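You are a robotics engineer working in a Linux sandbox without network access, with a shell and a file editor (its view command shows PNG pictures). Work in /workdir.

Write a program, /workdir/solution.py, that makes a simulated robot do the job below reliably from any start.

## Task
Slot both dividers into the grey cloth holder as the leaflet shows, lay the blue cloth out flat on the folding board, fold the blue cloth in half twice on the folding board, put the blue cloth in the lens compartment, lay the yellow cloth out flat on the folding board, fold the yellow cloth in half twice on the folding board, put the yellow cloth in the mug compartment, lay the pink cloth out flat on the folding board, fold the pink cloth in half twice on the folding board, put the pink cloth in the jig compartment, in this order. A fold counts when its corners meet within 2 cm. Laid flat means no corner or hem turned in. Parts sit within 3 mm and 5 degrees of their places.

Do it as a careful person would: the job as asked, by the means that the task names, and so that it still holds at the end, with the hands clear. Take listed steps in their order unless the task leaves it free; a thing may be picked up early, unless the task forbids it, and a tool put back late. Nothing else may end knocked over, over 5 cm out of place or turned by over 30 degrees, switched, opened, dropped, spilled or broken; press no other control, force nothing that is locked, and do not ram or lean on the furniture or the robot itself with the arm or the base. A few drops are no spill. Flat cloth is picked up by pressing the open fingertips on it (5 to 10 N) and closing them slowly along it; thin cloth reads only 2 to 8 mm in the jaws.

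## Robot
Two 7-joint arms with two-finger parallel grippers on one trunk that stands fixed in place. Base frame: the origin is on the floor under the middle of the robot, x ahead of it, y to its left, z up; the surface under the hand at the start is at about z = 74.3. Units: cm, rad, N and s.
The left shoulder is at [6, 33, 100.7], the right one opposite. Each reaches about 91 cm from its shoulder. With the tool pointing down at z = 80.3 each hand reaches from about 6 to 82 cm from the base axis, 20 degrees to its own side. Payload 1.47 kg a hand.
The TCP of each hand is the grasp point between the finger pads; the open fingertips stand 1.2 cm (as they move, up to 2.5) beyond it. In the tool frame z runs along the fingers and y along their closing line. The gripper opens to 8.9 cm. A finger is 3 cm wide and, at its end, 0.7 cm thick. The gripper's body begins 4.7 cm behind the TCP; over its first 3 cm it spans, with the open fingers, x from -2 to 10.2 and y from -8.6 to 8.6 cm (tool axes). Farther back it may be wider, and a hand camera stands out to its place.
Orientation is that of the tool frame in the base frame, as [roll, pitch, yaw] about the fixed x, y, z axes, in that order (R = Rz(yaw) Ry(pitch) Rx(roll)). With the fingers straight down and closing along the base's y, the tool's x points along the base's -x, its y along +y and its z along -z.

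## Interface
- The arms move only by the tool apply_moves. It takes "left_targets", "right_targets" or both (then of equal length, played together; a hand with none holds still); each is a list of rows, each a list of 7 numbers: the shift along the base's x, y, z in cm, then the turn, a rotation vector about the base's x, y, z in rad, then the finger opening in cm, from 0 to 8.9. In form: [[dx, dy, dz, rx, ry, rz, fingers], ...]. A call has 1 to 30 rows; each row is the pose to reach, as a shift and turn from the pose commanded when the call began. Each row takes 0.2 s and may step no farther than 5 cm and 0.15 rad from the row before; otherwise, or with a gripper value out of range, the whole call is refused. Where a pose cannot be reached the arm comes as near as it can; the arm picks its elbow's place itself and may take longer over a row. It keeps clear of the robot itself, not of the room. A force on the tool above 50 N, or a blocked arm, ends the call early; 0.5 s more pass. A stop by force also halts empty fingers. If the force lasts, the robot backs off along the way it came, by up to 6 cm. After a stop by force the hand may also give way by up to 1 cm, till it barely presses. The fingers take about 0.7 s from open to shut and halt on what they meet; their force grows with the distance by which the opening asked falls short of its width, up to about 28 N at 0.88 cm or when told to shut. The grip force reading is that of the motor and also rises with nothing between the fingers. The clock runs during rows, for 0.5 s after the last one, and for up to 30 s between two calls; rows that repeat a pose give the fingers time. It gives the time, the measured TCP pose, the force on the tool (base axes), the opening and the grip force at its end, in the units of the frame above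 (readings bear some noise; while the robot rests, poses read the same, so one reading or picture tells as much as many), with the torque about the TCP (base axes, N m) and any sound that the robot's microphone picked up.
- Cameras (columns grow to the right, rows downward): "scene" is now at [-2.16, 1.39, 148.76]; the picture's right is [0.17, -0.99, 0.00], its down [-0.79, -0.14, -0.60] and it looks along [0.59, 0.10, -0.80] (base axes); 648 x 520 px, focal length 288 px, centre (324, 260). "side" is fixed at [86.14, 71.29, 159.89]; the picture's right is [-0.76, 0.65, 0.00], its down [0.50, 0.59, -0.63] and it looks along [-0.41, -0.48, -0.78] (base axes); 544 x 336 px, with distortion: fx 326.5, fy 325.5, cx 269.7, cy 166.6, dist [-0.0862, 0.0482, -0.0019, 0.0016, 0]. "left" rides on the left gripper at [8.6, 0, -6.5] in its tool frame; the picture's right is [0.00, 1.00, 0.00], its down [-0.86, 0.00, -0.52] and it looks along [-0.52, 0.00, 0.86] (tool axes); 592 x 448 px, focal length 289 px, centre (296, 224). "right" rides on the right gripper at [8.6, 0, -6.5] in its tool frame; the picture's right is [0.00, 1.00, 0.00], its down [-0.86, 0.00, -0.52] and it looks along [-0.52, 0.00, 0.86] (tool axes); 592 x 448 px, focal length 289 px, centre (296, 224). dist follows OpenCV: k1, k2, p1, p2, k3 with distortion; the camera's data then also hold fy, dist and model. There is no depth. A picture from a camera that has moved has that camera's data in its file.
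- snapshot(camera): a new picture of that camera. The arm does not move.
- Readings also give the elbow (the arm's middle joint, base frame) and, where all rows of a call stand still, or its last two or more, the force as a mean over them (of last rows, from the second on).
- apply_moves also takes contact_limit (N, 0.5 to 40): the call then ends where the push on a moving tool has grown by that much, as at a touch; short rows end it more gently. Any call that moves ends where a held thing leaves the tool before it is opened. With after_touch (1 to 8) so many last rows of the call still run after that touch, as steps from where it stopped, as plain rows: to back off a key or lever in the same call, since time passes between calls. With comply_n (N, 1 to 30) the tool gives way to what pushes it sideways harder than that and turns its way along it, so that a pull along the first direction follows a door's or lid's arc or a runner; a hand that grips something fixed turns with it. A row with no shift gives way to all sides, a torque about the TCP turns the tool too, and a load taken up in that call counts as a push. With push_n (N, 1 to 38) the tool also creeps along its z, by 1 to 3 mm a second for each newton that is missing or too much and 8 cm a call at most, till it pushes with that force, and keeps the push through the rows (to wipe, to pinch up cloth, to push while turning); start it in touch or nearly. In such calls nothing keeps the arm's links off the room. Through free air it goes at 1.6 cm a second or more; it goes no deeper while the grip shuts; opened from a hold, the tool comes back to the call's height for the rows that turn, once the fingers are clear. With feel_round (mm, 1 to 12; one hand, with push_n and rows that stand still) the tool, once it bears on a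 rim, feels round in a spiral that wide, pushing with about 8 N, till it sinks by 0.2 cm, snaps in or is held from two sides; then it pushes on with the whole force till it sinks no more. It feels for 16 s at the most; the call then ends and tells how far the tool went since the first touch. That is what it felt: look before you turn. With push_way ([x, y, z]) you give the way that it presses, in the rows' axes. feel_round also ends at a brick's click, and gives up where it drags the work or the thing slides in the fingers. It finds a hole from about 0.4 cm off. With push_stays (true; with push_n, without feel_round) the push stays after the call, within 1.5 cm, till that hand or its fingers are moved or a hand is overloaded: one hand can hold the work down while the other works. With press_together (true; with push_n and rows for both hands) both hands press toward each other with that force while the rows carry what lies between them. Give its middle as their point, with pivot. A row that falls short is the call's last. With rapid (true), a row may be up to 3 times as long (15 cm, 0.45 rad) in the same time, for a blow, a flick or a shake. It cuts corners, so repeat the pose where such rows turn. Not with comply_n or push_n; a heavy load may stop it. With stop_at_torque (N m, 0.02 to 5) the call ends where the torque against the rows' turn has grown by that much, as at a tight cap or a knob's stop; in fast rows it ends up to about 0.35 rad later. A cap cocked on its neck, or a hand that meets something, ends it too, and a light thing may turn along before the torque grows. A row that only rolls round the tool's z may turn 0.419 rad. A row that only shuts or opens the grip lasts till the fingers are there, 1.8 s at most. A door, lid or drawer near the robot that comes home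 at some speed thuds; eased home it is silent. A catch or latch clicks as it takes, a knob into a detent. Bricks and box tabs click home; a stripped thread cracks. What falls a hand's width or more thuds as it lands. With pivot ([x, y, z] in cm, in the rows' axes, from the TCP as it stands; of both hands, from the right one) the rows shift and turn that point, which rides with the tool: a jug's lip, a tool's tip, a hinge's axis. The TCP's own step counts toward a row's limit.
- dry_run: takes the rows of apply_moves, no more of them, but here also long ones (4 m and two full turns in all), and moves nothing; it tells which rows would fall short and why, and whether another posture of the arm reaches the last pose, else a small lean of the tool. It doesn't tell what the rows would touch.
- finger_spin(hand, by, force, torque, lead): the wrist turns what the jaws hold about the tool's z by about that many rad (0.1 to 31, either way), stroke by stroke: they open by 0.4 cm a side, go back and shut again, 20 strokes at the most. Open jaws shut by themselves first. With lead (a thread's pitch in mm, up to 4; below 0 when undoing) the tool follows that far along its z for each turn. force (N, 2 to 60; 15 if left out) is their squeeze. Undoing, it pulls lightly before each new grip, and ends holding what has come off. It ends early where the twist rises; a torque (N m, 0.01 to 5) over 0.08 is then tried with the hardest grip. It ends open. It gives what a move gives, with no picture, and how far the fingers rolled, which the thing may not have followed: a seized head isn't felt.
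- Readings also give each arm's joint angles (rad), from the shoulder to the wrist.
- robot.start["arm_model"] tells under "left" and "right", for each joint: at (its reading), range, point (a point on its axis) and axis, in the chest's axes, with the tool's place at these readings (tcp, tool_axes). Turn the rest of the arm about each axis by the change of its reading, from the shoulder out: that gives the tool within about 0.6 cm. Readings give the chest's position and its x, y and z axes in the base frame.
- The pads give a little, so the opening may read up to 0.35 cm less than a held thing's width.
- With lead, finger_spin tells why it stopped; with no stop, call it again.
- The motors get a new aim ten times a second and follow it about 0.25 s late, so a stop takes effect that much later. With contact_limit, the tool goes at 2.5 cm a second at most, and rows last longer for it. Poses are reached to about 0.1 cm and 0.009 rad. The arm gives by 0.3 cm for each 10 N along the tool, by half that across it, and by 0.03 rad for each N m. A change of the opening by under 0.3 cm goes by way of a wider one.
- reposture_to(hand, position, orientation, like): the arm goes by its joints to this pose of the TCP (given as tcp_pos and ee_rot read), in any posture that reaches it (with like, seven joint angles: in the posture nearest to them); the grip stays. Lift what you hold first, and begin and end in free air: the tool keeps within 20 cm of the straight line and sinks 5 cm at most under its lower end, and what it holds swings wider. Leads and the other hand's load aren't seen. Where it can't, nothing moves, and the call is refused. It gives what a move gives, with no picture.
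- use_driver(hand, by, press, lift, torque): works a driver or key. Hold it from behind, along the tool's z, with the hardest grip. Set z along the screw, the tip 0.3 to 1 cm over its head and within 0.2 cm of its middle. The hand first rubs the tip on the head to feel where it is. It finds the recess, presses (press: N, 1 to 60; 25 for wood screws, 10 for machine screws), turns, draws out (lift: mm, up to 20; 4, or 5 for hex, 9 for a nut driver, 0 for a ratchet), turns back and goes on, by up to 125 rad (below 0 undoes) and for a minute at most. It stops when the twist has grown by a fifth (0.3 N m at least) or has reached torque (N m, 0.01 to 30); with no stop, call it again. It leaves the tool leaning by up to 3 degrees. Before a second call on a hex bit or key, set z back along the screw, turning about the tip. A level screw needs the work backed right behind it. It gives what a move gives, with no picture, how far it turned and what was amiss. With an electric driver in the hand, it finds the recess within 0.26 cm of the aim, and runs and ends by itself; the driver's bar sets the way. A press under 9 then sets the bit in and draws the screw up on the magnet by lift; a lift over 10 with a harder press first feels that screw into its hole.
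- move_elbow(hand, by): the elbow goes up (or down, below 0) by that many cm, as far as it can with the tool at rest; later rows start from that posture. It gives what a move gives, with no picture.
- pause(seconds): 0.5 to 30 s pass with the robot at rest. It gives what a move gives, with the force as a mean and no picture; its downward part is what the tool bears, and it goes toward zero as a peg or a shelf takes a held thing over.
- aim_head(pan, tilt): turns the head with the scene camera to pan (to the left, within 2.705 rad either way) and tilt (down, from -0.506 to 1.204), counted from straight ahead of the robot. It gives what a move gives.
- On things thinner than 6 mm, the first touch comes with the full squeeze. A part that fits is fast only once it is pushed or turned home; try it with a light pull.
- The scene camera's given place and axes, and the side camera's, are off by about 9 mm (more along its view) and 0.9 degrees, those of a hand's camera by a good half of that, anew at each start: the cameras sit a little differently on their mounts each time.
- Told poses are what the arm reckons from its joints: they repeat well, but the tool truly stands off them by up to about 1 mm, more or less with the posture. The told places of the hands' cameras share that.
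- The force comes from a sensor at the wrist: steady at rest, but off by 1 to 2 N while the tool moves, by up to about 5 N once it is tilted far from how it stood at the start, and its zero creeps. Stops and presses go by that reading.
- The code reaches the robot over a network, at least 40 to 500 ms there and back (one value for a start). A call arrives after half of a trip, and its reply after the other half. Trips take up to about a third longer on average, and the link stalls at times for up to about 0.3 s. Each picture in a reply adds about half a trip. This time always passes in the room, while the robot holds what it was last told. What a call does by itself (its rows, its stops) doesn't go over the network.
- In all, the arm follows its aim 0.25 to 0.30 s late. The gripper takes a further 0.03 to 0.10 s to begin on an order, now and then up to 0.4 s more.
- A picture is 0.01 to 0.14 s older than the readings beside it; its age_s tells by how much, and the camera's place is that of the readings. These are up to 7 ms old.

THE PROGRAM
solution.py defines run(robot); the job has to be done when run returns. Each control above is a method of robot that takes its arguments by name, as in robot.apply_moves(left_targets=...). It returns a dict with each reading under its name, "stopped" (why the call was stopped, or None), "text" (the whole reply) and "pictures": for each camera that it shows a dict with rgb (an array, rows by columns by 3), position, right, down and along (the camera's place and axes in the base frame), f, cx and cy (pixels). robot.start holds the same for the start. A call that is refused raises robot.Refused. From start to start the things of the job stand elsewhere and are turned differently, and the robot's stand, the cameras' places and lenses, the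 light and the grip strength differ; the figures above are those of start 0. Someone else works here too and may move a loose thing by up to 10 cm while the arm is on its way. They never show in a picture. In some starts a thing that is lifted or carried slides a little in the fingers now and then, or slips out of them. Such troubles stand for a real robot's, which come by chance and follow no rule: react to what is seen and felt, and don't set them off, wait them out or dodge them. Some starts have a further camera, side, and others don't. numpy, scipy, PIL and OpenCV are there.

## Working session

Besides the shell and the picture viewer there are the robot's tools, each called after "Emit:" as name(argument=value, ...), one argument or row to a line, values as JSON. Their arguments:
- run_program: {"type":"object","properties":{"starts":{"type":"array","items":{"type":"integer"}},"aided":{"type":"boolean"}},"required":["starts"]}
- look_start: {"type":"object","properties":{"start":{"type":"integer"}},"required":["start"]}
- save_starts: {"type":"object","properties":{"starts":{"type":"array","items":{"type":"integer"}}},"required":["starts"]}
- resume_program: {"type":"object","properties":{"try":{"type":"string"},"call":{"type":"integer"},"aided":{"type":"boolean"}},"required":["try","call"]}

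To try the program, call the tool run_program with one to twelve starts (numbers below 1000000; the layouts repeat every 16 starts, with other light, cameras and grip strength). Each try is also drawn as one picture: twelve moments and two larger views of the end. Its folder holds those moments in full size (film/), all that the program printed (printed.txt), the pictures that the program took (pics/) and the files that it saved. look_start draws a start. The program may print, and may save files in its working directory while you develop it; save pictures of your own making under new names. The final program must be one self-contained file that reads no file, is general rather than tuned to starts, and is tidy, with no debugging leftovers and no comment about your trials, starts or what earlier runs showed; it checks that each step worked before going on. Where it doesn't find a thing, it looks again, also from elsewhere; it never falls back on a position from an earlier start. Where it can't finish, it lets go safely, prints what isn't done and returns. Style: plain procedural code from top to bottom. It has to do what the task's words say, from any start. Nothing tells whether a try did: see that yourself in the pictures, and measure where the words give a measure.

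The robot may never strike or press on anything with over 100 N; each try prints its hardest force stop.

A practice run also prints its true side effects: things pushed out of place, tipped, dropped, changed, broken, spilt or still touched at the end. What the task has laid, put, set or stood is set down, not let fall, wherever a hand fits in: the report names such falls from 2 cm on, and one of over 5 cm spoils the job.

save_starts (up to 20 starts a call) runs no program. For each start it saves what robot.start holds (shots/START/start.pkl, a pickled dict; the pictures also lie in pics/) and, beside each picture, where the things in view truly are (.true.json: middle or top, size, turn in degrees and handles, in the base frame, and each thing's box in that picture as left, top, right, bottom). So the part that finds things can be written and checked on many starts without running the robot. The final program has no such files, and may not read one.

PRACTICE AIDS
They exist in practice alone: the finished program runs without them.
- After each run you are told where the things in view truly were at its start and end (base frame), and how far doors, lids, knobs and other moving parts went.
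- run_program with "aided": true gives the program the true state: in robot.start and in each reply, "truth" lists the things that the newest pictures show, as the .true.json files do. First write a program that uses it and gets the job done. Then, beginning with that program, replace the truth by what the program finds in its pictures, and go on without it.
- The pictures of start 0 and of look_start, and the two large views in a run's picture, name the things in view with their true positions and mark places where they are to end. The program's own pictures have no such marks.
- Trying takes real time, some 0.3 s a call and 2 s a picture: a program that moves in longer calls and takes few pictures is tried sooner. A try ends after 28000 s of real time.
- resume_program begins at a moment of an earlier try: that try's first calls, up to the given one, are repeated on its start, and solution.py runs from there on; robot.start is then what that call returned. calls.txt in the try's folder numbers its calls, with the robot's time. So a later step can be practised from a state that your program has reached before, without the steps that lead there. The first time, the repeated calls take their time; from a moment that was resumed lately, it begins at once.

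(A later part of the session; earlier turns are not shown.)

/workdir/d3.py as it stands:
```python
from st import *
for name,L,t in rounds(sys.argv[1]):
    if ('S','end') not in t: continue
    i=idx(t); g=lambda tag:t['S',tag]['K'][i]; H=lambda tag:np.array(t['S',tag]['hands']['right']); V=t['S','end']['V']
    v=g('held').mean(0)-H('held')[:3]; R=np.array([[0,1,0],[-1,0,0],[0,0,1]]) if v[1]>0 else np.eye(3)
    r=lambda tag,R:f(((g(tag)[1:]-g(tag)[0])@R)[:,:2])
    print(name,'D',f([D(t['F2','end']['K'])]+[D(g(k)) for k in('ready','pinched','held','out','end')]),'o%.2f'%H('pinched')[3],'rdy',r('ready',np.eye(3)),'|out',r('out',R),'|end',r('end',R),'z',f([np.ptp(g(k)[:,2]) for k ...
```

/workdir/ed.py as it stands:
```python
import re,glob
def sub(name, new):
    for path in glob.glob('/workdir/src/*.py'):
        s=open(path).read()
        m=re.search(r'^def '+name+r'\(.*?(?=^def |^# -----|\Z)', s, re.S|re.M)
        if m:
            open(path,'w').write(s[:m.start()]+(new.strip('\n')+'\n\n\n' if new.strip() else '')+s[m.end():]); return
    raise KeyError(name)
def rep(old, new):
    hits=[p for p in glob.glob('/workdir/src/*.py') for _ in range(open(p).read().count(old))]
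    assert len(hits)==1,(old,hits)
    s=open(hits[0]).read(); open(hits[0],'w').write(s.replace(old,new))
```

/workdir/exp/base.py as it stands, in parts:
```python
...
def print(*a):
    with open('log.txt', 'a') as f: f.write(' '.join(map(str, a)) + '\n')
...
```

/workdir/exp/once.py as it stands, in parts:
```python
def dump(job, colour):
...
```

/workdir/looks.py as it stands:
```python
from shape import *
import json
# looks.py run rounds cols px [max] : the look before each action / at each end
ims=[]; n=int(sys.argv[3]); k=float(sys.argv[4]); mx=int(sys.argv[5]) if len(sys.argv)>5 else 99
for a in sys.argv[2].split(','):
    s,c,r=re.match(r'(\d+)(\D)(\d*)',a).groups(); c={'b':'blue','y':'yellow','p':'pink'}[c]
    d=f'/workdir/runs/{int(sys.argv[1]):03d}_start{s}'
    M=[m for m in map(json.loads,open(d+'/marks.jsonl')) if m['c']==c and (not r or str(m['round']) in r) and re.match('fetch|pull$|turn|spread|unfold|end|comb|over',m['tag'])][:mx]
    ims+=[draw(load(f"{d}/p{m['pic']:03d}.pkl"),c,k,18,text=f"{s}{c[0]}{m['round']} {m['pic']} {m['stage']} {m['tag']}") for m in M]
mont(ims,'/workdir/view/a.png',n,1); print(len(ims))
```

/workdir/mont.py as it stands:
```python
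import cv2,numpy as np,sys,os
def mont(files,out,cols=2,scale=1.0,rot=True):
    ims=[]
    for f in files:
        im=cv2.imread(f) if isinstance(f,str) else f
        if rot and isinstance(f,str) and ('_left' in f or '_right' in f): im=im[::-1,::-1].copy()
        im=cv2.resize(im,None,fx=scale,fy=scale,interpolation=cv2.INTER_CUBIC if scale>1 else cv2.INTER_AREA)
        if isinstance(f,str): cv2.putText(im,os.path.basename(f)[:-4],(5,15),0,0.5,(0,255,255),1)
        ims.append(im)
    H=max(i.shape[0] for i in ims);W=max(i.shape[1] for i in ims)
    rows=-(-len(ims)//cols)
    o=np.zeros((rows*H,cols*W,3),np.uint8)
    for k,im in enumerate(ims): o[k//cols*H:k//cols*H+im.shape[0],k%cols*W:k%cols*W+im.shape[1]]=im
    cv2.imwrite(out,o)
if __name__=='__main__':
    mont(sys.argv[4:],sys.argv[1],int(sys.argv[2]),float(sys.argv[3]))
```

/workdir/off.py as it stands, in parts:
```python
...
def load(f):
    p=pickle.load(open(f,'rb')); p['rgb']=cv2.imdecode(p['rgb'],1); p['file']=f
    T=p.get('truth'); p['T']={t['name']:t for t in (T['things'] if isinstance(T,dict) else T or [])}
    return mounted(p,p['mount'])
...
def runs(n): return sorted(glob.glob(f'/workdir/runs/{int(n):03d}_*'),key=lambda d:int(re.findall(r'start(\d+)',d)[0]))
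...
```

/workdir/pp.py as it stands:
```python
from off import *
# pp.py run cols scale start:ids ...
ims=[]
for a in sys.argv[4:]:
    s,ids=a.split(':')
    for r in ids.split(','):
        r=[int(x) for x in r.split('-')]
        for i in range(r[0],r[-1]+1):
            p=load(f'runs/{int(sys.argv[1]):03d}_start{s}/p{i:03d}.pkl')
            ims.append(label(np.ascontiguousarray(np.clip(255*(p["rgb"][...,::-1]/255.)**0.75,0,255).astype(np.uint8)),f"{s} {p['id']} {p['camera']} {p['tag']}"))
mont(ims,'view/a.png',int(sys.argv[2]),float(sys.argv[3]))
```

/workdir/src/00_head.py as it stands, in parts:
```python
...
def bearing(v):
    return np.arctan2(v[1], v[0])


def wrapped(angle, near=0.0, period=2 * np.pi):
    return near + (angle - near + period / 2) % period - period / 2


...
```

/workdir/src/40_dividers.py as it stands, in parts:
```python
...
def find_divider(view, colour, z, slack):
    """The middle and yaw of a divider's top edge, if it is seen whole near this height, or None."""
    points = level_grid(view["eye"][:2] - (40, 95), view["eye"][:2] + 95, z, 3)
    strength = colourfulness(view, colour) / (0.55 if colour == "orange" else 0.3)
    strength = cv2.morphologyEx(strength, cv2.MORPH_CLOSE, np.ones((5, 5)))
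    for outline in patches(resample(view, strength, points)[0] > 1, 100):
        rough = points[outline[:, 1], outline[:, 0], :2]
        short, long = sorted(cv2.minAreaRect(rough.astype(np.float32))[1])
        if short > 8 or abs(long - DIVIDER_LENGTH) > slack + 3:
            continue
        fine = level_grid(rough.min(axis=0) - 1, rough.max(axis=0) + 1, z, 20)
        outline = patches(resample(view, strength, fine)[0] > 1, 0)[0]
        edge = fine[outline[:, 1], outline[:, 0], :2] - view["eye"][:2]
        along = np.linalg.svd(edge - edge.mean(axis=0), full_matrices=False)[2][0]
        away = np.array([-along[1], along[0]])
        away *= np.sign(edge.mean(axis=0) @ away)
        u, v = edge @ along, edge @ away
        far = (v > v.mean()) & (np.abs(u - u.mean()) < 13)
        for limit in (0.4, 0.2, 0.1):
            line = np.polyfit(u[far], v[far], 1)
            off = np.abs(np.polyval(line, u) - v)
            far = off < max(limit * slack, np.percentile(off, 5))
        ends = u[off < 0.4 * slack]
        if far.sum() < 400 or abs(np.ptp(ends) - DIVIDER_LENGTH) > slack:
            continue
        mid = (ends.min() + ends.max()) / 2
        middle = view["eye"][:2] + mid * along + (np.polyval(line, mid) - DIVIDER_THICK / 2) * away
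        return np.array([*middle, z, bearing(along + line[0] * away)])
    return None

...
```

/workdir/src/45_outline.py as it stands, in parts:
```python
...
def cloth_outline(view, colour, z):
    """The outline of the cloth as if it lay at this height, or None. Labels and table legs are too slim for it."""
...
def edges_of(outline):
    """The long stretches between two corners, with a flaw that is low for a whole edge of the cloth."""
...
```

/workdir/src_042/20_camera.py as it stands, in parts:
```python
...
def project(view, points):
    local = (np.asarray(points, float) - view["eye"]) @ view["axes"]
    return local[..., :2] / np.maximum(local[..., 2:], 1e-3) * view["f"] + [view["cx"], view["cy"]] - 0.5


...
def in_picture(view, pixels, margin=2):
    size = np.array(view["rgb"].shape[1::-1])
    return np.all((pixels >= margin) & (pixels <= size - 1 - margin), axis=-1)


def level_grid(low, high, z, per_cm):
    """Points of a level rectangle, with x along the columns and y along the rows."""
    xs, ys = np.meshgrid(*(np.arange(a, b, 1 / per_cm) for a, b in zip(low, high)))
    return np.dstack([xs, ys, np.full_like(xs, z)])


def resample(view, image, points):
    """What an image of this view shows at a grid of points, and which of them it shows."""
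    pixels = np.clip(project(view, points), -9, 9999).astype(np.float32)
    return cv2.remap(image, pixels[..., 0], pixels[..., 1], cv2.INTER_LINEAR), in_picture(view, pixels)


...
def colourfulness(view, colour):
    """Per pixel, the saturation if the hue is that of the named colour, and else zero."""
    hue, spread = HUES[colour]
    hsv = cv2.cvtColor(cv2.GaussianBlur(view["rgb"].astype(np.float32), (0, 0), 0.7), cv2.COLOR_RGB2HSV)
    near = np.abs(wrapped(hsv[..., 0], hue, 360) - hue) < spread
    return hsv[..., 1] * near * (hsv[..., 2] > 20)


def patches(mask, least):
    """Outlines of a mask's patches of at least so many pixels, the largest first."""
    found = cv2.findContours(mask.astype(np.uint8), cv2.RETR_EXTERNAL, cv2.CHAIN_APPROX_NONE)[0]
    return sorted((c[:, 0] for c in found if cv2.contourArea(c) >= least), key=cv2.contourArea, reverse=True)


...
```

```bash
cd /workdir; cat shape.py | head -40; cat cc.py; python3 looks.py 042 10y0,15y0,3y0 8 6
```

```text
from off import *
# shape.py dirs tags cols px half
def draw(p,c,k,R,z=74.5,text=None):
    o=cloth_outline(p,c,z)
    cen=on_level(p,np.array([296,160.]),74.3)[:2] if o is None else (o.min(0)+o.max(0))/2
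    g=level_grid(cen-R,cen+R-1e-3,z,k); im=up(resample(p,p['rgb'],g)[0]); n=im.shape[0]
    P=lambda q:(np.round((n-1-(np.asarray(q)[...,:2]-(cen-R))*k)[...,::-1]*8)).astype(np.int32)
    t=p['T'].get(c+' cloth')
    if o is not None:
        cv2.polylines(im,[P(o)],True,(255,255,255),1,cv2.LINE_AA,3)
        C=corners_of(o)
        for e in sorted(edges_of(o),key=lambda e:e['flaw'])[:3]:
            a,b=e['ends']; m=(a+b)/2*0.8+0.2*cen
            cv2.putText(im,f"{e['flaw']:.1f}",tuple(int(v) for v in P(m)//8+[-10,4]),0,0.4,(0,255,0),1)
        for x in C:
            cv2.circle(im,tuple(int(v) for v in P(x['place'])),16,(0,255,255),1,cv2.LINE_AA,3)
            cv2.putText(im,f"{x['flaw']:.1f}",tuple(int(v) for v in P(x['place']*0.8+0.2*cen)//8+[-10,4]),0,0.35,(255,255,255),1)
        label(im,f"{area_of(o)/676:.2f}/{t['lies_open'] if t else ''}",n-5)
    if t:
        for q in t['own_corners']: cv2.circle(im,tuple(int(v) for v in P(on_level(p,project(p,q),z))),16,(0,0,255),-1,cv2.LINE_AA,3)
    return label(im,text or f"{p['file'].split('start')[-1][:-4]} {p['tag']}")
def which(p):
    for c in LABELS:
        if c in p['tag']: return c
    cen=on_level(p,np.array([296,160.]),74.3)
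    return min((c for c in LABELS if c+' cloth' in p['T']),key=lambda c:np.linalg.norm(p['T'][c+' cloth']['centre']-cen))
if __name__=='__main__':
    ims=[]; tags=sys.argv[2].split(','); cols=int(sys.argv[3]); k=float(sys.argv[4]); R=float(sys.argv[5])
    for d in sum([runs(n) if n.isdigit() else glob.glob('/workdir/runs/'+n) for n in sys.argv[1].split(',')],[]):
        for p in loadall(d):
            if p['tag'] and any(re.match(t,p['tag']) for t in tags) and p['camera']!='scene': ims.append(draw(p,which(p),k,R))
    mont(ims,'/workdir/view/a.png',cols,1); print(len(ims))
from off import *
# cc.py run cols px halfx halfy start[c]:ids  -> contrast-stretched grey top views with true corners
ims=[]; k=float(sys.argv[3]); R=np.array([float(sys.argv[4]),float(sys.argv[5])])
for a in sys.argv[6:]:
    s,ids=a.split(':'); c={'b':'blue','y':'yellow','p':'pink'}.get(s[-1],'blue'); s=s.strip('byp')
    for i in ids.split(','):
        p=load(f'runs/{int(sys.argv[1]):03d}_start{s}/p{int(i):03d}.pkl'); z=74.8
        o=cloth_outline(p,c,z); cen=(o.min(0)+o.max(0))/2
        g=level_grid(cen-R,cen+R-1e-3,z,k); im=resample(p,cv2.GaussianBlur(p['rgb'].astype(np.float32).mean(2),(0,0),0.6),g)[0]
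        m=cv2.erode((resample(p,cloth_share(p,c),g)[0]>0.9).astype(np.uint8),np.ones((5,5)))>0
        med=np.median(im[m]); im=up(np.clip(150+250*(im/med-1),0,255).astype(np.uint8)); n=np.array(im.shape[:2])
        P=lambda q:(np.round((n-1-(np.asarray(q)[...,:2]-(cen-R))*k)[...,::-1]*8)).astype(np.int32)
        t=p['T'].get(c+' cloth')
        if t:
            for q in t['own_corners']: cv2.circle(im,tuple(int(v) for v in P(on_level(p,project(p,q),z))),12,(0,0,255),-1,cv2.LINE_AA,3)
        ims.append(label(im,f"{s} {i}"))
mont(ims,'view/a.png',int(sys.argv[2]),1)
35
```

View /workdir/view/a.png

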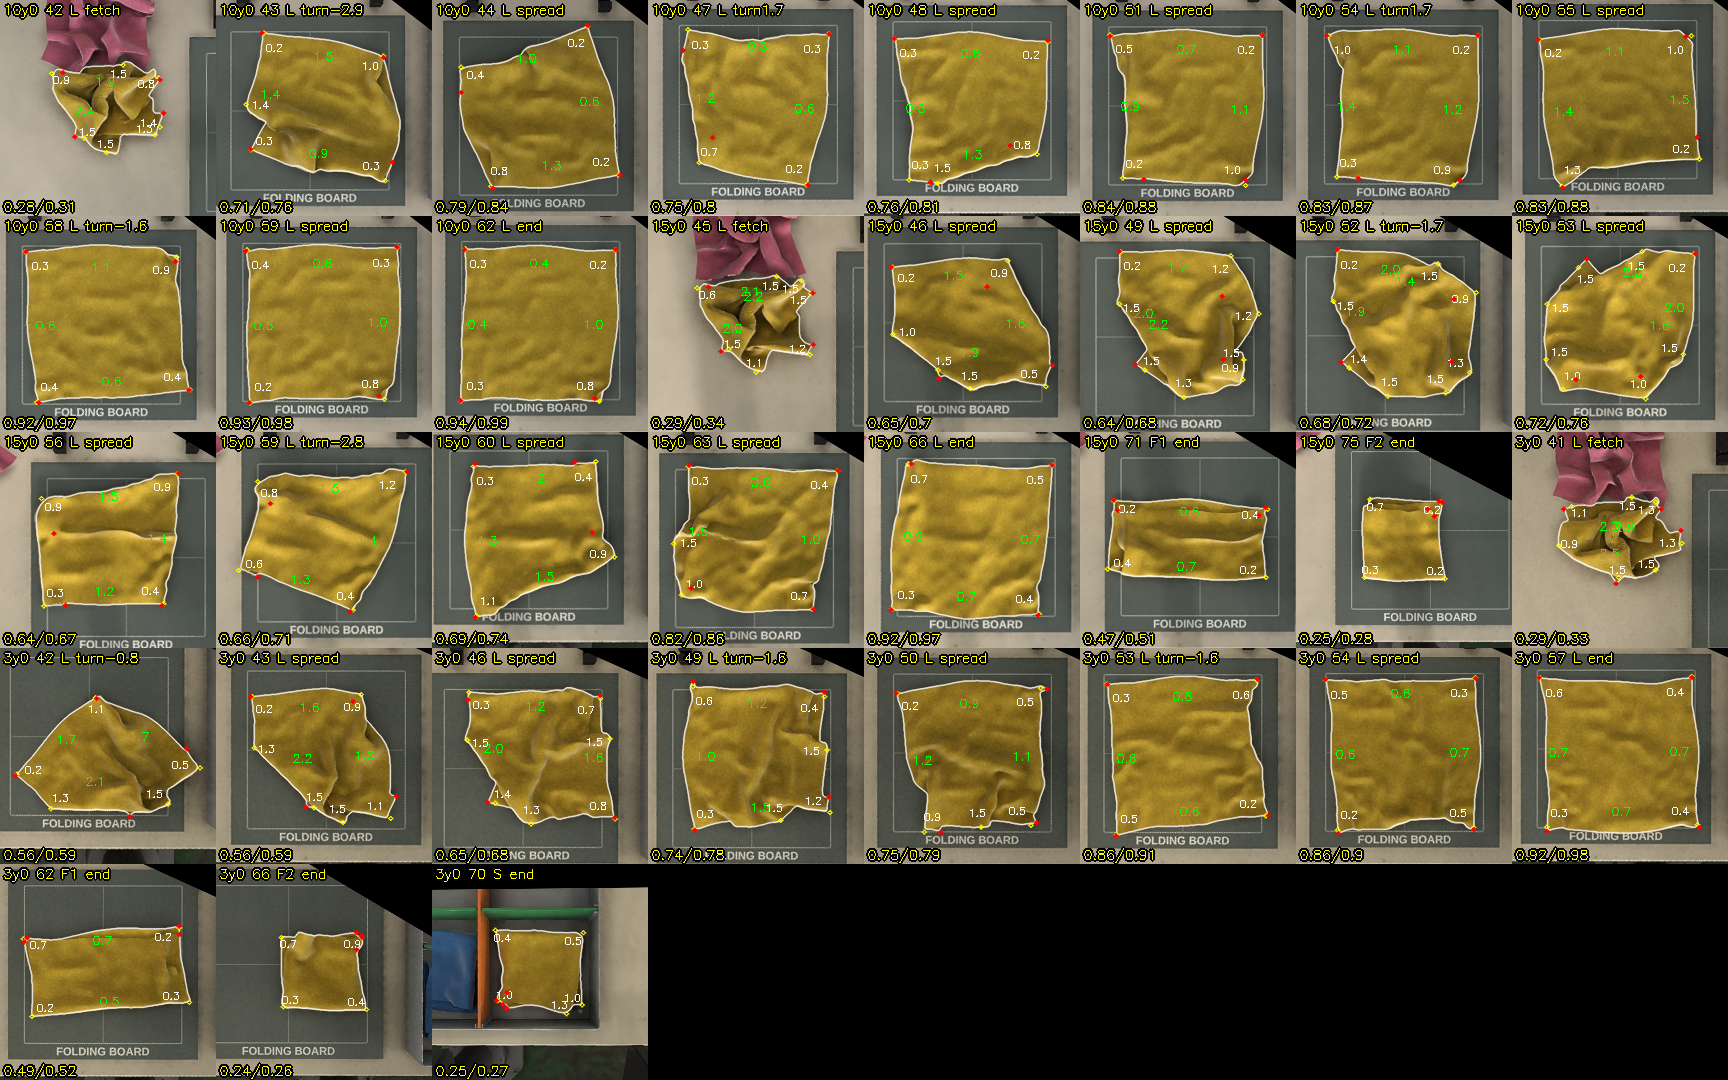

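```bash
cd /workdir; python3 d3.py 045 share3 depth3 | cut -c1-230; python3 d3.py 042 share3 pat3 pivot | cut -c1-230; cat off.py marks.py | head -50
```

```text
 97b0 D  4.3  4.4  4.5  4.8  4.8  5.2 o0.39 rdy  0.3  4.0  0.5 -0.4  0.6  0.6 |out  0.5  4.5  0.8 -0.3  0.9  0.6 |end  0.6  4.8  0.9 -0.4  0.9  0.6 z  1.0  0.5 0.84 3.0 p39
100b0 D  1.4  1.4  1.3  1.1  1.4  1.4 o0.45 rdy -0.7  0.2  0.3 -0.4 -0.5  0.8 |out -0.3  0.1  0.8 -0.4 -0.2  0.6 |end -0.3  0.1  0.7 -0.3 -0.2  0.8 z  0.9  0.8 0.84 2.5 p41
105b0 D  2.1  2.2  1.8  1.8  1.7  2.4 o0.46 rdy  0.4 -0.8 -0.8  1.0  0.2  0.4 |out  1.1 -1.0  0.1  0.4  1.2  0.2 |end  1.9 -1.5  1.2  0.1  2.2 -0.1 z  1.1  1.4 0.72 2.5 p46
106b0 D  1.8  1.8  0.9  0.7  1.4  1.2 o0.52 rdy -1.8  0.4 -0.7  0.8 -0.9  0.6 |out -1.3  0.3 -0.1  0.8  0.1  0.3 |end -1.2  0.2 -0.2  0.9 -0.1  0.2 z  1.6  1.3 0.72 3.0 p45
106y0 D  2.2  2.2  2.5  4.1  2.9  3.0 o0.37 rdy -1.2  1.3 -0.2  0.3  0.6  2.1 |out  0.2  0.9  1.2 -0.6  2.9  0.5 |end -0.8  0.7  0.8 -0.8  2.2  0.6 z  1.8  0.8 0.72 2.5 p73
109b0 D  2.9  3.8  3.6  3.3  2.9  2.9 o0.37 rdy  0.1  0.1 -0.5  2.8 -0.3  3.8 |out  0.1  0.2 -0.2  2.7  0.1  2.9 |end  0.0  0.2 -0.4  2.9 -0.2  2.9 z  2.3  1.3 0.84 2.5 p51
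109y0 D  2.8  2.7  3.3  4.1  3.5  3.6 o0.37 rdy -1.5  0.5 -0.1 -0.1 -1.2  2.4 |out -0.7 -1.2  1.8 -3.0  0.2 -0.1 |end -0.7 -1.2  1.9 -3.1  0.2 -0.1 z  1.2  0.8 0.72 2.5 p81
111b0 D  1.2  1.2  1.0  1.6  1.3  1.2 o0.43 rdy -0.9  0.1 -0.2 -0.6 -0.8  0.4 |out  0.0 -0.1  0.8 -1.0  0.1 -0.1 |end  0.0 -0.1  0.8 -0.9  0.1  0.0 z  0.9  0.8 0.72 3.0 p39
  0b0 D  1.5  1.6  1.3  2.0  2.0  2.5 o0.32 rdy  1.0 -0.3  0.4  0.2 -0.1  0.8 |out  1.4 -1.4  0.8 -0.4  1.2 -0.2 |end  1.9 -1.6  1.3 -0.6  0.8 -0.5 z  2.2  1.3 0.65 1 0.3 p40
  1b0 D  1.1  1.0  1.0  1.2  1.2  1.3 o0.43 rdy -0.1  0.3  0.5 -0.5 -0.4 -0.4 |out  0.3  1.2  0.9  0.3  0.1  0.2 |end  0.4  1.2  1.0  0.3  0.1  0.2 z  0.5  0.5 0.75 1 0.3 p38
  1y0 D  0.8  0.9  1.0  1.0  1.6  1.6 o0.43 rdy  0.4  0.3 -0.1  0.3 -0.2  0.9 |out  0.7  0.2  0.3  0.2 -0.7  1.0 |end  0.6  0.2  0.3  0.2 -0.7  1.1 z  1.1  1.0 0.75 1 0.3 p64
  1p1 D  0.8  0.9  0.8  0.8  1.3  1.3 o0.43 rdy  0.1 -0.1  0.2 -0.7 -0.7 -0.4 |out  0.1 -0.2  0.2 -0.7 -1.0 -0.1 |end  0.2 -0.2  0.3 -0.7 -0.9 -0.1 z  0.5  0.5 0.75 1 0 p89
  2b0 D  0.9  0.9  1.1  1.2  1.0  1.0 o0.76 rdy  0.3 -0.8  0.1 -0.7 -0.5 -0.6 |out  0.3 -0.8  0.7 -0.7 -0.1 -0.2 |end  0.4 -0.8  0.7 -0.7 -0.1 -0.2 z  0.9  0.7 0.65 1 0 p45
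  2y0 D  1.1  0.9  0.8  0.8  1.0  1.1 o0.45 rdy  0.1 -0.9  0.5 -0.8  0.0 -0.7 |out  0.4 -0.9  0.7 -0.7  0.0 -0.5 |end  0.4 -1.0  0.7 -0.8  0.0 -0.6 z  0.3  0.3 0.75 1 0 p64
  3b0 D  0.9  0.9  0.9  1.2  1.1  1.2 o0.40 rdy  0.3  0.1  0.0  0.2 -0.1  0.9 |out  0.2  0.0  0.0 -0.1 -0.4  0.9 |end  0.2  0.1  0.0 -0.1 -0.4  1.0 z  0.7  0.7 0.65 1 0 p37
  3y0 D  3.0  2.5  2.1  2.0  2.6  2.7 o0.84 rdy -0.7  0.6  0.2  2.5 -1.1  0.8 |out -0.6  0.7  0.2  2.6 -1.7  1.3 |end -0.6  0.6  0.2  2.7 -1.6  1.3 z  0.7  0.6 0.75 1 0.3 p68
  3p0 D  0.7  1.2  0.7  0.8  0.9  1.0 o0.44 rdy -0.1  0.3  0.0 -0.2 -1.0  0.4 |out  0.2  0.0  0.4 -0.4 -0.3  0.2 |end  0.2  0.0  0.5 -0.4 -0.3  0.2 z  1.4  1.2 0.65 1 0.3 p88
  6b0 D  1.6  1.8  1.5  2.2  1.9  1.9 o0.40 rdy -0.7 -0.9  0.0 -1.4 -1.3 -0.2 |out -0.3 -1.0  0.3 -1.6 -1.0 -0.2 |end -0.4 -1.0  0.1 -1.6 -1.2 -0.2 z  0.9  0.6 0.75 1 0 p41
  8b0 D  1.3  1.3  1.7  1.7  1.6  1.6 o0.47 rdy  0.1  0.6  0.5  0.0  0.0  1.2 |out  0.5  0.4  1.4 -0.6  0.7  0.8 |end  0.5  0.5  1.4 -0.6  0.7  0.8 z  0.5  0.4 0.75 1 0.3 p37
 10b0 D  0.9  0.9  1.3  1.5  1.5  1.4 o0.44 rdy -0.2 -0.2  0.2 -0.7  0.3 -0.8 |out -0.4  0.0  0.3 -1.1  0.5 -1.2 |end -0.4 -0.1  0.3 -1.1  0.4 -1.2 z  0.9  0.9 0.65 1 0.3 p38
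 11b1 D  1.0  1.0  1.0  8.2  6.0  5.3 o0.84 rdy  0.4  0.5  0.8  0.5  0.1  1.0 |out -4.7  0.2 -0.1 -3.4  0.4  2.6 |end -4.7 -0.2  0.1 -2.4 -0.7  2.6 z  6.4  6.3 0.75 1 0 p43
 15b0 D  1.1  1.4  1.1  1.4  1.6  1.5 o0.43 rdy  0.7 -1.0  0.4 -1.2 -0.1 -1.4 |out  0.7 -1.2  0.5 -1.5 -0.6 -1.5 |end  0.8 -1.1  0.6 -1.4 -0.5 -1.4 z  0.3  0.4 0.65 1 0.3 p41
"""offline helpers: loads src/*.py into this namespace"""
import glob,pickle,os,sys,re
exec(''.join(open(f).read() for f in sorted(glob.glob('/workdir/src/*.py'))))
from mont import mont
np.set_printoptions(precision=2,suppress=True,linewidth=200)
def load(f):
    p=pickle.load(open(f,'rb')); p['rgb']=cv2.imdecode(p['rgb'],1); p['file']=f
    T=p.get('truth'); p['T']={t['name']:t for t in (T['things'] if isinstance(T,dict) else T or [])}
    return mounted(p,p['mount'])
def loadall(d): return [load(f) for f in sorted(glob.glob(d+'/p[0-9]*.pkl'))]
def runs(n): return sorted(glob.glob(f'/workdir/runs/{int(n):03d}_*'),key=lambda d:int(re.findall(r'start(\d+)',d)[0]))
def up(im):
    """level grid image (x cols, y rows) -> robot's view (x up, y left), BGR"""
    im=im.swapaxes(0,1)[::-1,::-1]
    return np.ascontiguousarray(im[...,::-1]) if im.ndim==3 else cv2.cvtColor(np.ascontiguousarray(im),cv2.COLOR_GRAY2BGR)
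def label(im,t,y=14): cv2.putText(im,str(t),(3,y),0,0.45,(0,0,0),3); cv2.putText(im,str(t),(3,y),0,0.45,(0,255,255),1); return im
def pic(p): return label(np.ascontiguousarray(p['rgb'][::-1,::-1,::-1] if p['camera']!='scene' else p['rgb'][...,::-1]),f"{p['file'][-17:-4]} {p['tag']}")
import json,glob,sys,re,numpy as np
np.set_printoptions(precision=1,suppress=True,linewidth=220)
def trials(n):
    T={}
    for d in sorted(glob.glob(f'/workdir/runs/{int(n):03d}_*'),key=lambda d:int(re.findall(r'start(\d+)',d)[0])):
        try: L=[json.loads(l) for l in open(d+'/marks.jsonl')]
        except FileNotFoundError: continue
        for m in L:
            m['K']=np.array(m['K']); T.setdefault((m['start'],m['c'][0]+str(m.get('round',''))),{})[m['stage'],m['tag']]=m
    return T
def order(t):
    """indices: bottom-left, top-left, top-right, bottom-right (after fold 1)"""
    m=t['L','end']; K=m['K']; h=m['hem']
    return [int(np.argmax(K[:,0]*sx+K[:,1]*sy)) for sx,sy in ((h,1),(-h,1),(-h,-1),(h,-1))]
def f(v): return ' '.join('%4.1f'%x for x in np.ravel(v))
```

```bash
cd /workdir; cat > t8.py <<'E'
from off import *
# hue/sat of dividers at their true places, over all logged close views
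rows=[]
for n in (36,38,40,42,45):
  for d in runs(n):
    for f in sorted(glob.glob(d+'/p0[12]*.pkl')):
        p=load(f)
        if p['camera']=='scene' and 0: continue
        for c in ('orange','green'):
            t=p['T'].get(c+' divider')
            if not t: continue
            cen=np.array(t.get('centre',t.get('top'))); yaw=np.radians(t.get('yaw',t.get('turn',0)) if np.ndim(t.get('yaw',t.get('turn',0)))==0 else 0)
            rows.append((d,f,c,t)); break
        if rows: break
    if rows: break
  if rows: break
print(rows)
E
python3 t8.py; python3 pp.py 045 3 0.8 103:17,18,19,20,22,23
```

```text
[('/workdir/runs/036_start0', '/workdir/runs/036_start0/p010.pkl', 'orange', {'name': 'orange divider', 'centre': [73.0, 13.5, 76.6], 'size': [33.8, 0.4, 4.5], 'yaw': -90.0, 'tilt': 0, 'foot_top_z': [74.4, 78.9]})]
```

View /workdir/view/a.png

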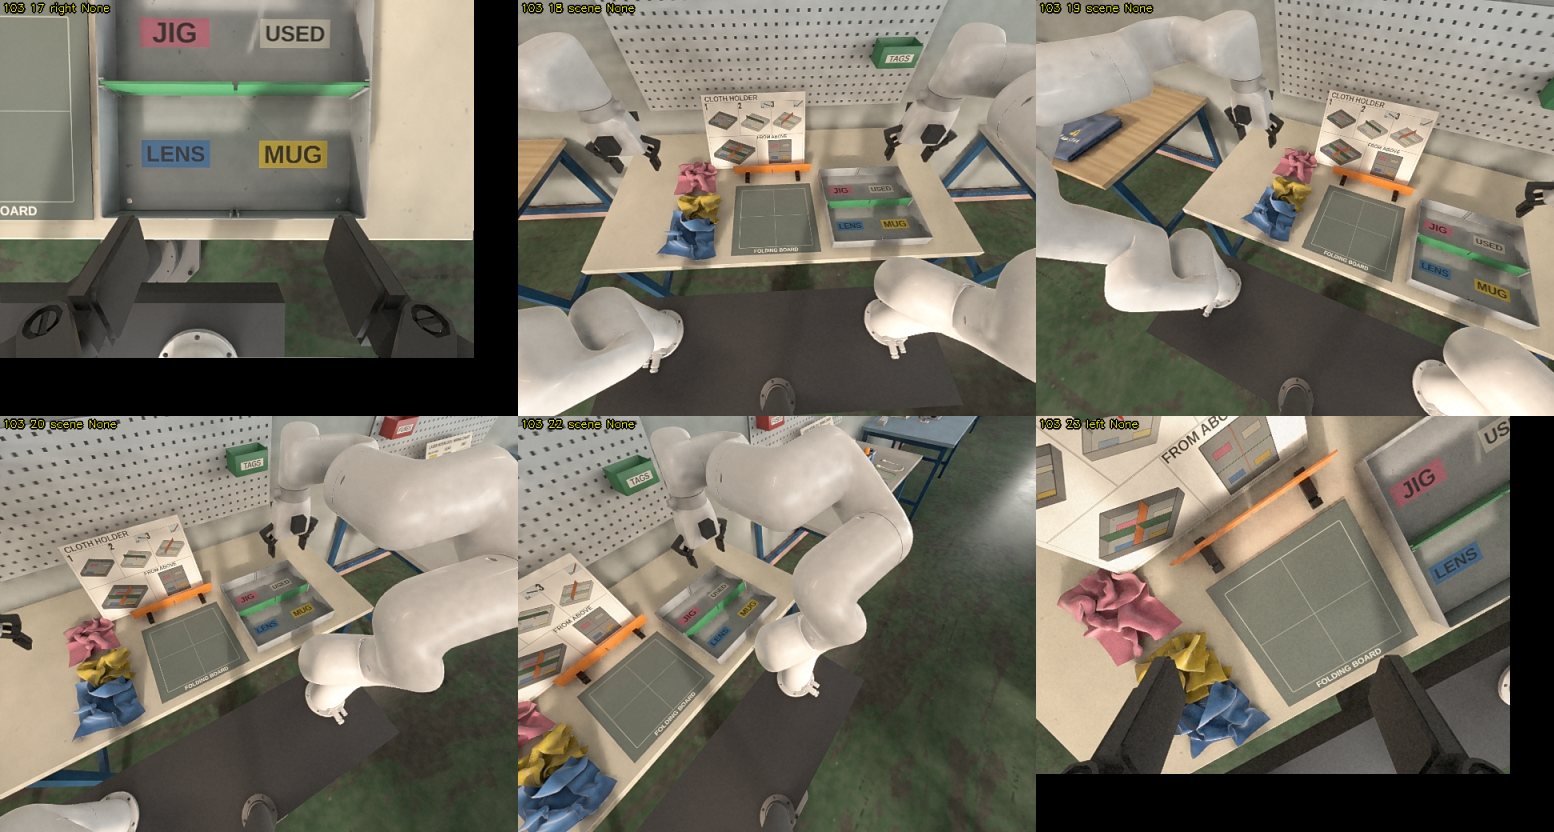

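```bash
cd /workdir; cat > t8.py <<'E'
from off import *
def stat(p,c):
    t=p['T'].get(c+' divider')
    if not t or t['tilt']>5 or t['centre'][2]>77: return None
    a=np.radians(t['yaw']); u=np.concatenate([np.linspace(-15,-2,27),np.linspace(2,15,27)])
    pts=np.array(t['centre'])+np.outer(u,[np.cos(a),np.sin(a),0])+[0,0,0.5]
    px=project(p,pts); ok=in_picture(p,px,6)
    if ok.sum()<20: return None
    hsv=cv2.cvtColor(cv2.GaussianBlur(p['rgb'].astype(np.float32),(0,0),0.7),cv2.COLOR_RGB2HSV)
    out=[]
    for x,y in px[ok].round().astype(int):
        w=hsv[y-5:y+6,x-1:x+2].reshape(-1,3); out.append(w[(w[:,1]*w[:,2]).argmax()])
    out=np.array(out); return np.percentile(out[:,0],[10,90]).round(),np.percentile(out[:,1],[10,90]).round(2),np.median(out[:,2]).round()
for n in (12,17,38,42,45):
  for d in runs(n):
    s=''
    for f in sorted(glob.glob(d+'/p01[4-9].pkl')):
        try: p=load(f)
        except Exception: continue
        r=stat(p,'orange')
        if r and r[0][1]>=28: s+=' %s%s %s %s %s|'%(p['camera'][0],f[-6:-4],*r)
    if s: print(d[-12:],s[:200])
E
python3 t8.py; cat colstat.py | head -30
```

```text
/012_start32  s15 [26. 28.] [0.7  0.81] 89.0|
/045_start98  s15 [ 27. 141.] [0.58 0.81] 88.0|
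045_start101  s15 [ 27. 136.] [0.53 0.85] 72.0|
045_start110  s15 [26. 28.] [0.84 0.87] 79.0|
import pickle,json,glob,numpy as np,cv2
def proj(p,X):
    d=np.asarray(X,float)-p['position']; z=d@p['along']
    return np.stack([p['cx']+p['f']*(d@p['right'])/z,p['cy']+p['f']*(d@p['down'])/z],-1)
from collections import defaultdict
D=defaultdict(list)
for f in glob.glob('shots/*/start.pkl'):
    s=pickle.load(open(f,'rb')); T={t['name']:t for t in json.load(open(f[:-9]+'pics/000_scene.true.json'))['things']}
    b=np.array(T['folding board']['top'])
    pts={'board':b+[6,6,0],'table':b+[-18.3,0,-.3],'holder':b+[2.5,-30,0],'blue':b+[-9,32,1.5],'yellow':b+[6,27,1.5],'pink':b+[18,30,1],'green':b+[18.8,6,2.5],'llens':b+[-6.1,-24.2,.1],'lmug':b+[-6.1,-41.4,.1],'ljig':b+[11.1,-24.6,.1]}
    if 'orange divider' in T: pts['orange']=np.array(T['orange divider']['centre'])+[-.2,6,1.2]
    for c in ('scene','left','right'):
        p=s['pictures'][c]
        for k,X in pts.items():
            u,v=proj(p,X).round().astype(int)
            if 3<u<p['rgb'].shape[1]-3 and 3<v<(290 if c!='scene' else 500):
                rgb=np.median(p['rgb'][v-1:v+2,u-1:u+2].reshape(-1,3),0)
                h=cv2.cvtColor(np.float32(rgb/255)[None,None],cv2.COLOR_RGB2HSV)[0,0]
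                if k in('pink','ljig') and h[0]<60:h[0]+=360
                D[k,c!='scene'].append(h)
np.set_printoptions(precision=2,suppress=True,linewidth=200)
for k in sorted(D):
    a=np.array(D[k]); q=np.percentile(a,[2,10,50,90,98],axis=0).T
    print(k,len(a),'H',q[0].round(),'S',q[1],'V',q[2])
```

```bash
cd /workdir; cat > t9.py <<'E'
from off import *
ims=[]
for i in (18,23,24,25):
    p=load(f'runs/045_start103/p{i:03d}.pkl'); print(p['camera'],p['T'].get('orange divider'))
    print(find_divider(p,'orange',78.8,5))
    st=colourfulness(p,'orange')/0.55
    c=project(p,[68,-1.5,77]).round().astype(int); sl=np.s_[max(c[1]-100,0):c[1]+100,max(c[0]-130,0):c[0]+130]
    ims+=[np.ascontiguousarray(p['rgb'][sl][...,::-1]),cv2.cvtColor(np.uint8(np.clip(st,0,1)*120+(st>1)*135)[sl],cv2.COLOR_GRAY2BGR)]
mont(ims,'view/a.png',4,1.4)
E
python3 t9.py
```

```text
scene {'name': 'orange divider', 'centre': [68.0, -1.5, 76.6], 'size': [33.8, 0.4, 4.5], 'yaw': -90.0, 'tilt': 0, 'foot_top_z': [74.4, 78.9]}
None
left {'name': 'orange divider', 'centre': [68.0, -1.5, 76.6], 'size': [33.8, 0.4, 4.5], 'yaw': -90.0, 'tilt': 0, 'foot_top_z': [74.4, 78.9]}
None
right {'name': 'orange divider', 'centre': [68.0, -1.5, 76.6], 'size': [33.8, 0.4, 4.5], 'yaw': -90.0, 'tilt': 0, 'foot_top_z': [74.4, 78.9]}
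None
left {'name': 'orange divider', 'centre': [68.0, -1.5, 76.6], 'size': [33.8, 0.4, 4.5], 'yaw': -90.0, 'tilt': 0, 'foot_top_z': [74.4, 78.9]}
None
```

View /workdir/view/a.png

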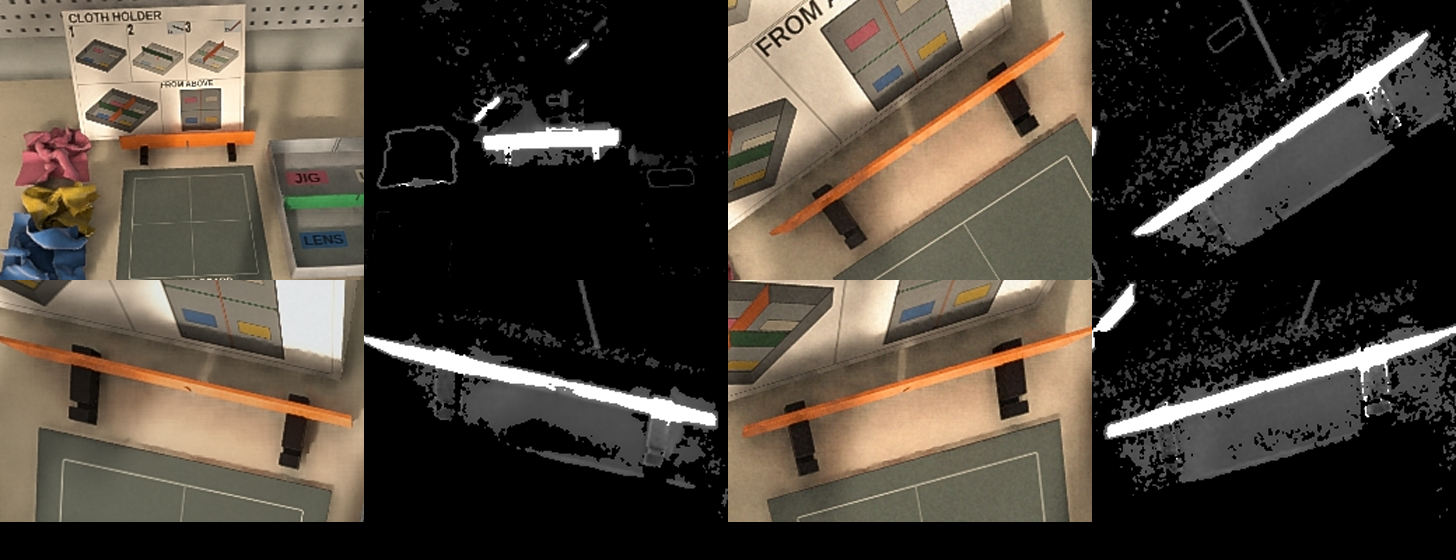

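```bash
cd /workdir; cat > t8.py <<'E'
from off import *
import collections
R={}
for n in (42,45,38):
  for d in runs(n):
    for f in sorted(glob.glob(d+'/p01[4-9].pkl')+glob.glob(d+'/p02[0-5].pkl')):
        p=load(f)
        if p['tag'] and re.search('blue|z ',p['tag']): continue
        for c in ('green','orange'):
            t=p['T'].get(c+' divider')
            if not t or t['tilt']>5: continue
            r=find_divider(p,c,78.8,5 if p['camera']=='scene' else 1.5)
            R[f[-21:],p['camera'],c]=None if r is None else np.round(r[:2]-t['centre'][:2],2).tolist()
pickle.dump(R,open(sys.argv[1],'wb')); print(len(R),sum(v is None for v in R.values()))
E
python3 t8.py /tmp/a.pkl &
sleep 5; python3 - <<'E'
from ed import *
rep("return hsv[..., 1] * near * (hsv[..., 2] > 20)","return hsv[..., 1] * near * (hsv[..., 2] > (0.4 * np.median(hsv[..., 2]) if colour == \"orange\" else 20))")
E
python3 t8.py /tmp/b.pkl; wait; python3 - <<'E'
import pickle,numpy as np
a,b=[pickle.load(open(f'/tmp/{x}.pkl','rb')) for x in 'ab']
for k in a:
    if (a[k] is None)!=(b[k] is None) or a[k] and np.abs(np.subtract(a[k],b[k])).max()>0.1: print(k,a[k],b[k])
E
```

```text
571 225
571 211
('/042_start15/p018.pkl', 'scene', 'orange') None [1.46, 1.79]
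('/042_start15/p019.pkl', 'scene', 'orange') None [0.2, 2.62]
('/042_start15/p020.pkl', 'scene', 'orange') None [2.11, 0.92]
('045_start103/p018.pkl', 'scene', 'orange') None [1.28, -1.09]
('045_start103/p020.pkl', 'scene', 'orange') None [0.68, -1.64]
('045_start105/p018.pkl', 'scene', 'orange') None [0.07, -0.53]
('045_start105/p019.pkl', 'scene', 'orange') None [0.7, -0.24]
('045_start105/p020.pkl', 'scene', 'orange') None [-0.88, -0.73]
('045_start108/p018.pkl', 'scene', 'orange') None [-3.07, 0.31]
('045_start108/p019.pkl', 'scene', 'orange') None [-2.9, -0.2]
('045_start108/p020.pkl', 'scene', 'orange') None [-2.53, 0.86]
('/038_start15/p018.pkl', 'scene', 'orange') None [1.46, 1.82]
('/038_start15/p019.pkl', 'scene', 'orange') None [0.18, 2.58]
('/038_start15/p020.pkl', 'scene', 'orange') None [2.08, 0.88]
```

```bash
cd /workdir; python3 - <<'E'
from ed import *
rep("(hsv[..., 2] > (0.4 * np.median(hsv[..., 2]) if colour == \"orange\" else 20))","(hsv[..., 2] > 20)")
rep("""    strength = colourfulness(view, colour) / (0.55 if colour == "orange" else 0.3)
""","""    strength = colourfulness(view, colour) / 0.3
    if colour == "orange":      # its glow tints the table and the dark rack
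        strength *= 0.55 * (view["rgb"][..., 0] > 0.33 * np.median(view["rgb"]))
""")
rep("if short > 8 or","if short > 12 or")
E
python3 t8.py /tmp/c.pkl; python3 - <<'E'
import pickle,numpy as np
a,b=[pickle.load(open(f'/tmp/{x}.pkl','rb')) for x in 'bc']
for k in a:
    if (a[k] is None)!=(b[k] is None) or a[k] and np.abs(np.subtract(a[k],b[k])).max()>0.1: print(k,a[k],b[k])
print([k[0][-17:-4]+k[2][0] for k in b if b[k] is None and k[1]=='scene' and (k[2]=='green')==('p014' in k[0] or 'p015' in k[0])])
E
python3 t9.py | grep -v name
```

```text
571 207
('s/042_start7/p025.pkl', 'scene', 'orange') None [-0.01, -0.14]
('/045_start97/p020.pkl', 'right', 'orange') [0.21, 0.11] [0.03, 0.1]
('045_start103/p021.pkl', 'scene', 'orange') None [1.28, -0.21]
('045_start103/p022.pkl', 'scene', 'orange') None [0.2, -1.95]
('045_start105/p018.pkl', 'scene', 'orange') [0.07, -0.53] None
('045_start105/p021.pkl', 'scene', 'orange') None [1.37, 0.01]
('045_start105/p022.pkl', 'scene', 'orange') None [-1.43, -1.93]
['2_start7/p021o', 'start103/p019o', 'start105/p018o']
[69.33 -2.59 78.8   1.59]
None
None
None
```

```bash
cd /workdir; cat > t9.py <<'E'
from off import *
for i in (23,24,25):
    view=p=load(f'runs/045_start103/p{i:03d}.pkl'); z=78.8
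    points = level_grid(view["eye"][:2] - (40, 95), view["eye"][:2] + 95, z, 3)
    st=colourfulness(p,'orange')/0.3*0.55*(view["rgb"][..., 0] > 0.33 * np.median(view["rgb"])); print(st.dtype, view['eye'])
    st = cv2.morphologyEx(st, cv2.MORPH_CLOSE, np.ones((5, 5)))
    for outline in patches(resample(view, st, points)[0] > 1, 100):
        rough = points[outline[:, 1], outline[:, 0], :2]
        print(i,cv2.minAreaRect(rough.astype(np.float32)))
    print(find_divider(p,'orange',z,5),find_divider(p,'orange',z,1.5))
E
python3 t9.py
```

```text
float32 [ 61.22  -1.73 119.77]
23 ((67.0501708984375, -1.3999805450439453), (2.3333358764648438, 33.333335876464844), -0.0)
None [68.02 -1.54 78.8   1.57]
float32 [ 60.42 -21.72 120.46]
24 ((67.7323226928711, -1.728658676147461), (33.33092498779297, 1.9993427991867065), 88.53119659423828)
None [68.01 -1.67 78.8   1.58]
float32 [ 61.28  18.49 119.82]
25 ((67.44624328613281, -1.3452205657958984), (1.6666641235351562, 33.66666793823242), 0.0)
None [68.   -1.43 78.8   1.57]
```

```bash
cd /workdir; python3 - <<'E'
from ed import *
rep("far = off < max(limit * slack, np.percentile(off, 5))","far = (v > v.mean()) & (off < max(limit * slack, np.percentile(off, 5)))")
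E
python3 t9.py | grep "^\[\|None"; python3 t8.py /tmp/d.pkl; python3 - <<'E'
import pickle,numpy as np
a,b=[pickle.load(open(f'/tmp/{x}.pkl','rb')) for x in 'cd']
for k in a:
    if (a[k] is None)!=(b[k] is None) or a[k] and k[1]!='scene' and np.abs(np.subtract(a[k],b[k])).max()>0.05: print(k,a[k],b[k])
E
```

```text
[68.01 -1.54 78.8   1.57] [68.02 -1.54 78.8   1.57]
[68.   -1.67 78.8   1.58] [68.01 -1.67 78.8   1.58]
[67.98 -1.38 78.8   1.57] [68.   -1.43 78.8   1.57]
571 207
```

```bash
cd /workdir; cat > t10.py <<'E'
from off import *
import json
rows=[]
for n in sys.argv[1:]:
  for d in runs(n):
    if not os.path.exists(d+'/marks.jsonl'): continue
    M=[m for m in map(json.loads,open(d+'/marks.jsonl')) if m['stage']=='L' and re.match('fetch|pull$|turn|spread|unfold|end',m['tag'])]
    for m,nx in zip(M,M[1:]+[None]):
        if m['tag']=='fetch': continue
        p=load(f"{d}/p{m['pic']:03d}.pkl"); o=cloth_outline(p,m['c'],74.5); t=p['T'].get(m['c']+' cloth')
        if o is None or t is None: continue
        rows.append(dict(name=f"{n}_{m['start']}{m['c'][0]}{m['round']}",pic=m['pic'],tag=m['tag'],o=o,K=np.array(t['own_corners']),open=t['lies_open'],b=p['known']['board'],V=m['V'],
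                         next=nx['open'] if nx and nx['c']==m['c'] and nx['round']==m['round'] else None))
pickle.dump(rows,open('/tmp/looks_%s.pkl'%'_'.join(sys.argv[1:]),'wb')); print(len(rows))
E
python3 t10.py 40 42 45
cat > t11.py <<'E'
from off import *
rows=pickle.load(open('/tmp/looks_40_42_45.pkl','rb'))
out=[]
for r in rows:
    if r['tag']!='spread' or r['open']<.55: continue
    E=edges_of(r['o'])
    if not E: continue
    for e in E:
        e['err']=sorted(np.linalg.norm(r['K'][:,:2]-q,axis=1).min() for q in e['ends'])
        e['turn']=wrapped(np.pi/2-bearing(e['ends'][1]-e['ends'][0]))
    ch=min(E,key=lambda e:e['flaw']+9*(abs(e['turn'])>.75)); best=min(E,key=lambda e:sum(e['err']))
    out.append((max(ch['err']),f"{r['name']} p{r['pic']} {r['open']:.2f}->{r['next']} err {ch['err'][0]:.1f} {ch['err'][1]:.1f} flaw {ch['flaw']:.1f} span {ch['span']:.1f}"+('' if best is ch or max(best['err'])>1.2 or max(ch['err'])<1.2 else f"  BETTER {best['err'][1]:.1f} flaw {best['flaw']:.1f} span {best['span']:.1f}")))
for _,s in sorted(out): print(s)
E
python3 t11.py
```

```text
Traceback (most recent call last):
  File "/workdir/t10.py", line 10, in <module>
    p=load(f"{d}/p{m['pic']:03d}.pkl"); o=cloth_outline(p,m['c'],74.5); t=p['T'].get(m['c']+' cloth')
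                   ~^^^^^^^
KeyError: 'pic'
Traceback (most recent call last):
  File "/workdir/t11.py", line 2, in <module>
    rows=pickle.load(open('/tmp/looks_40_42_45.pkl','rb'))
                     ~~~~^^^^^^^^^^^^^^^^^^^^^^^^^^^^^^^^
FileNotFoundError: [Errno 2] No such file or directory: '/tmp/looks_40_42_45.pkl'
```

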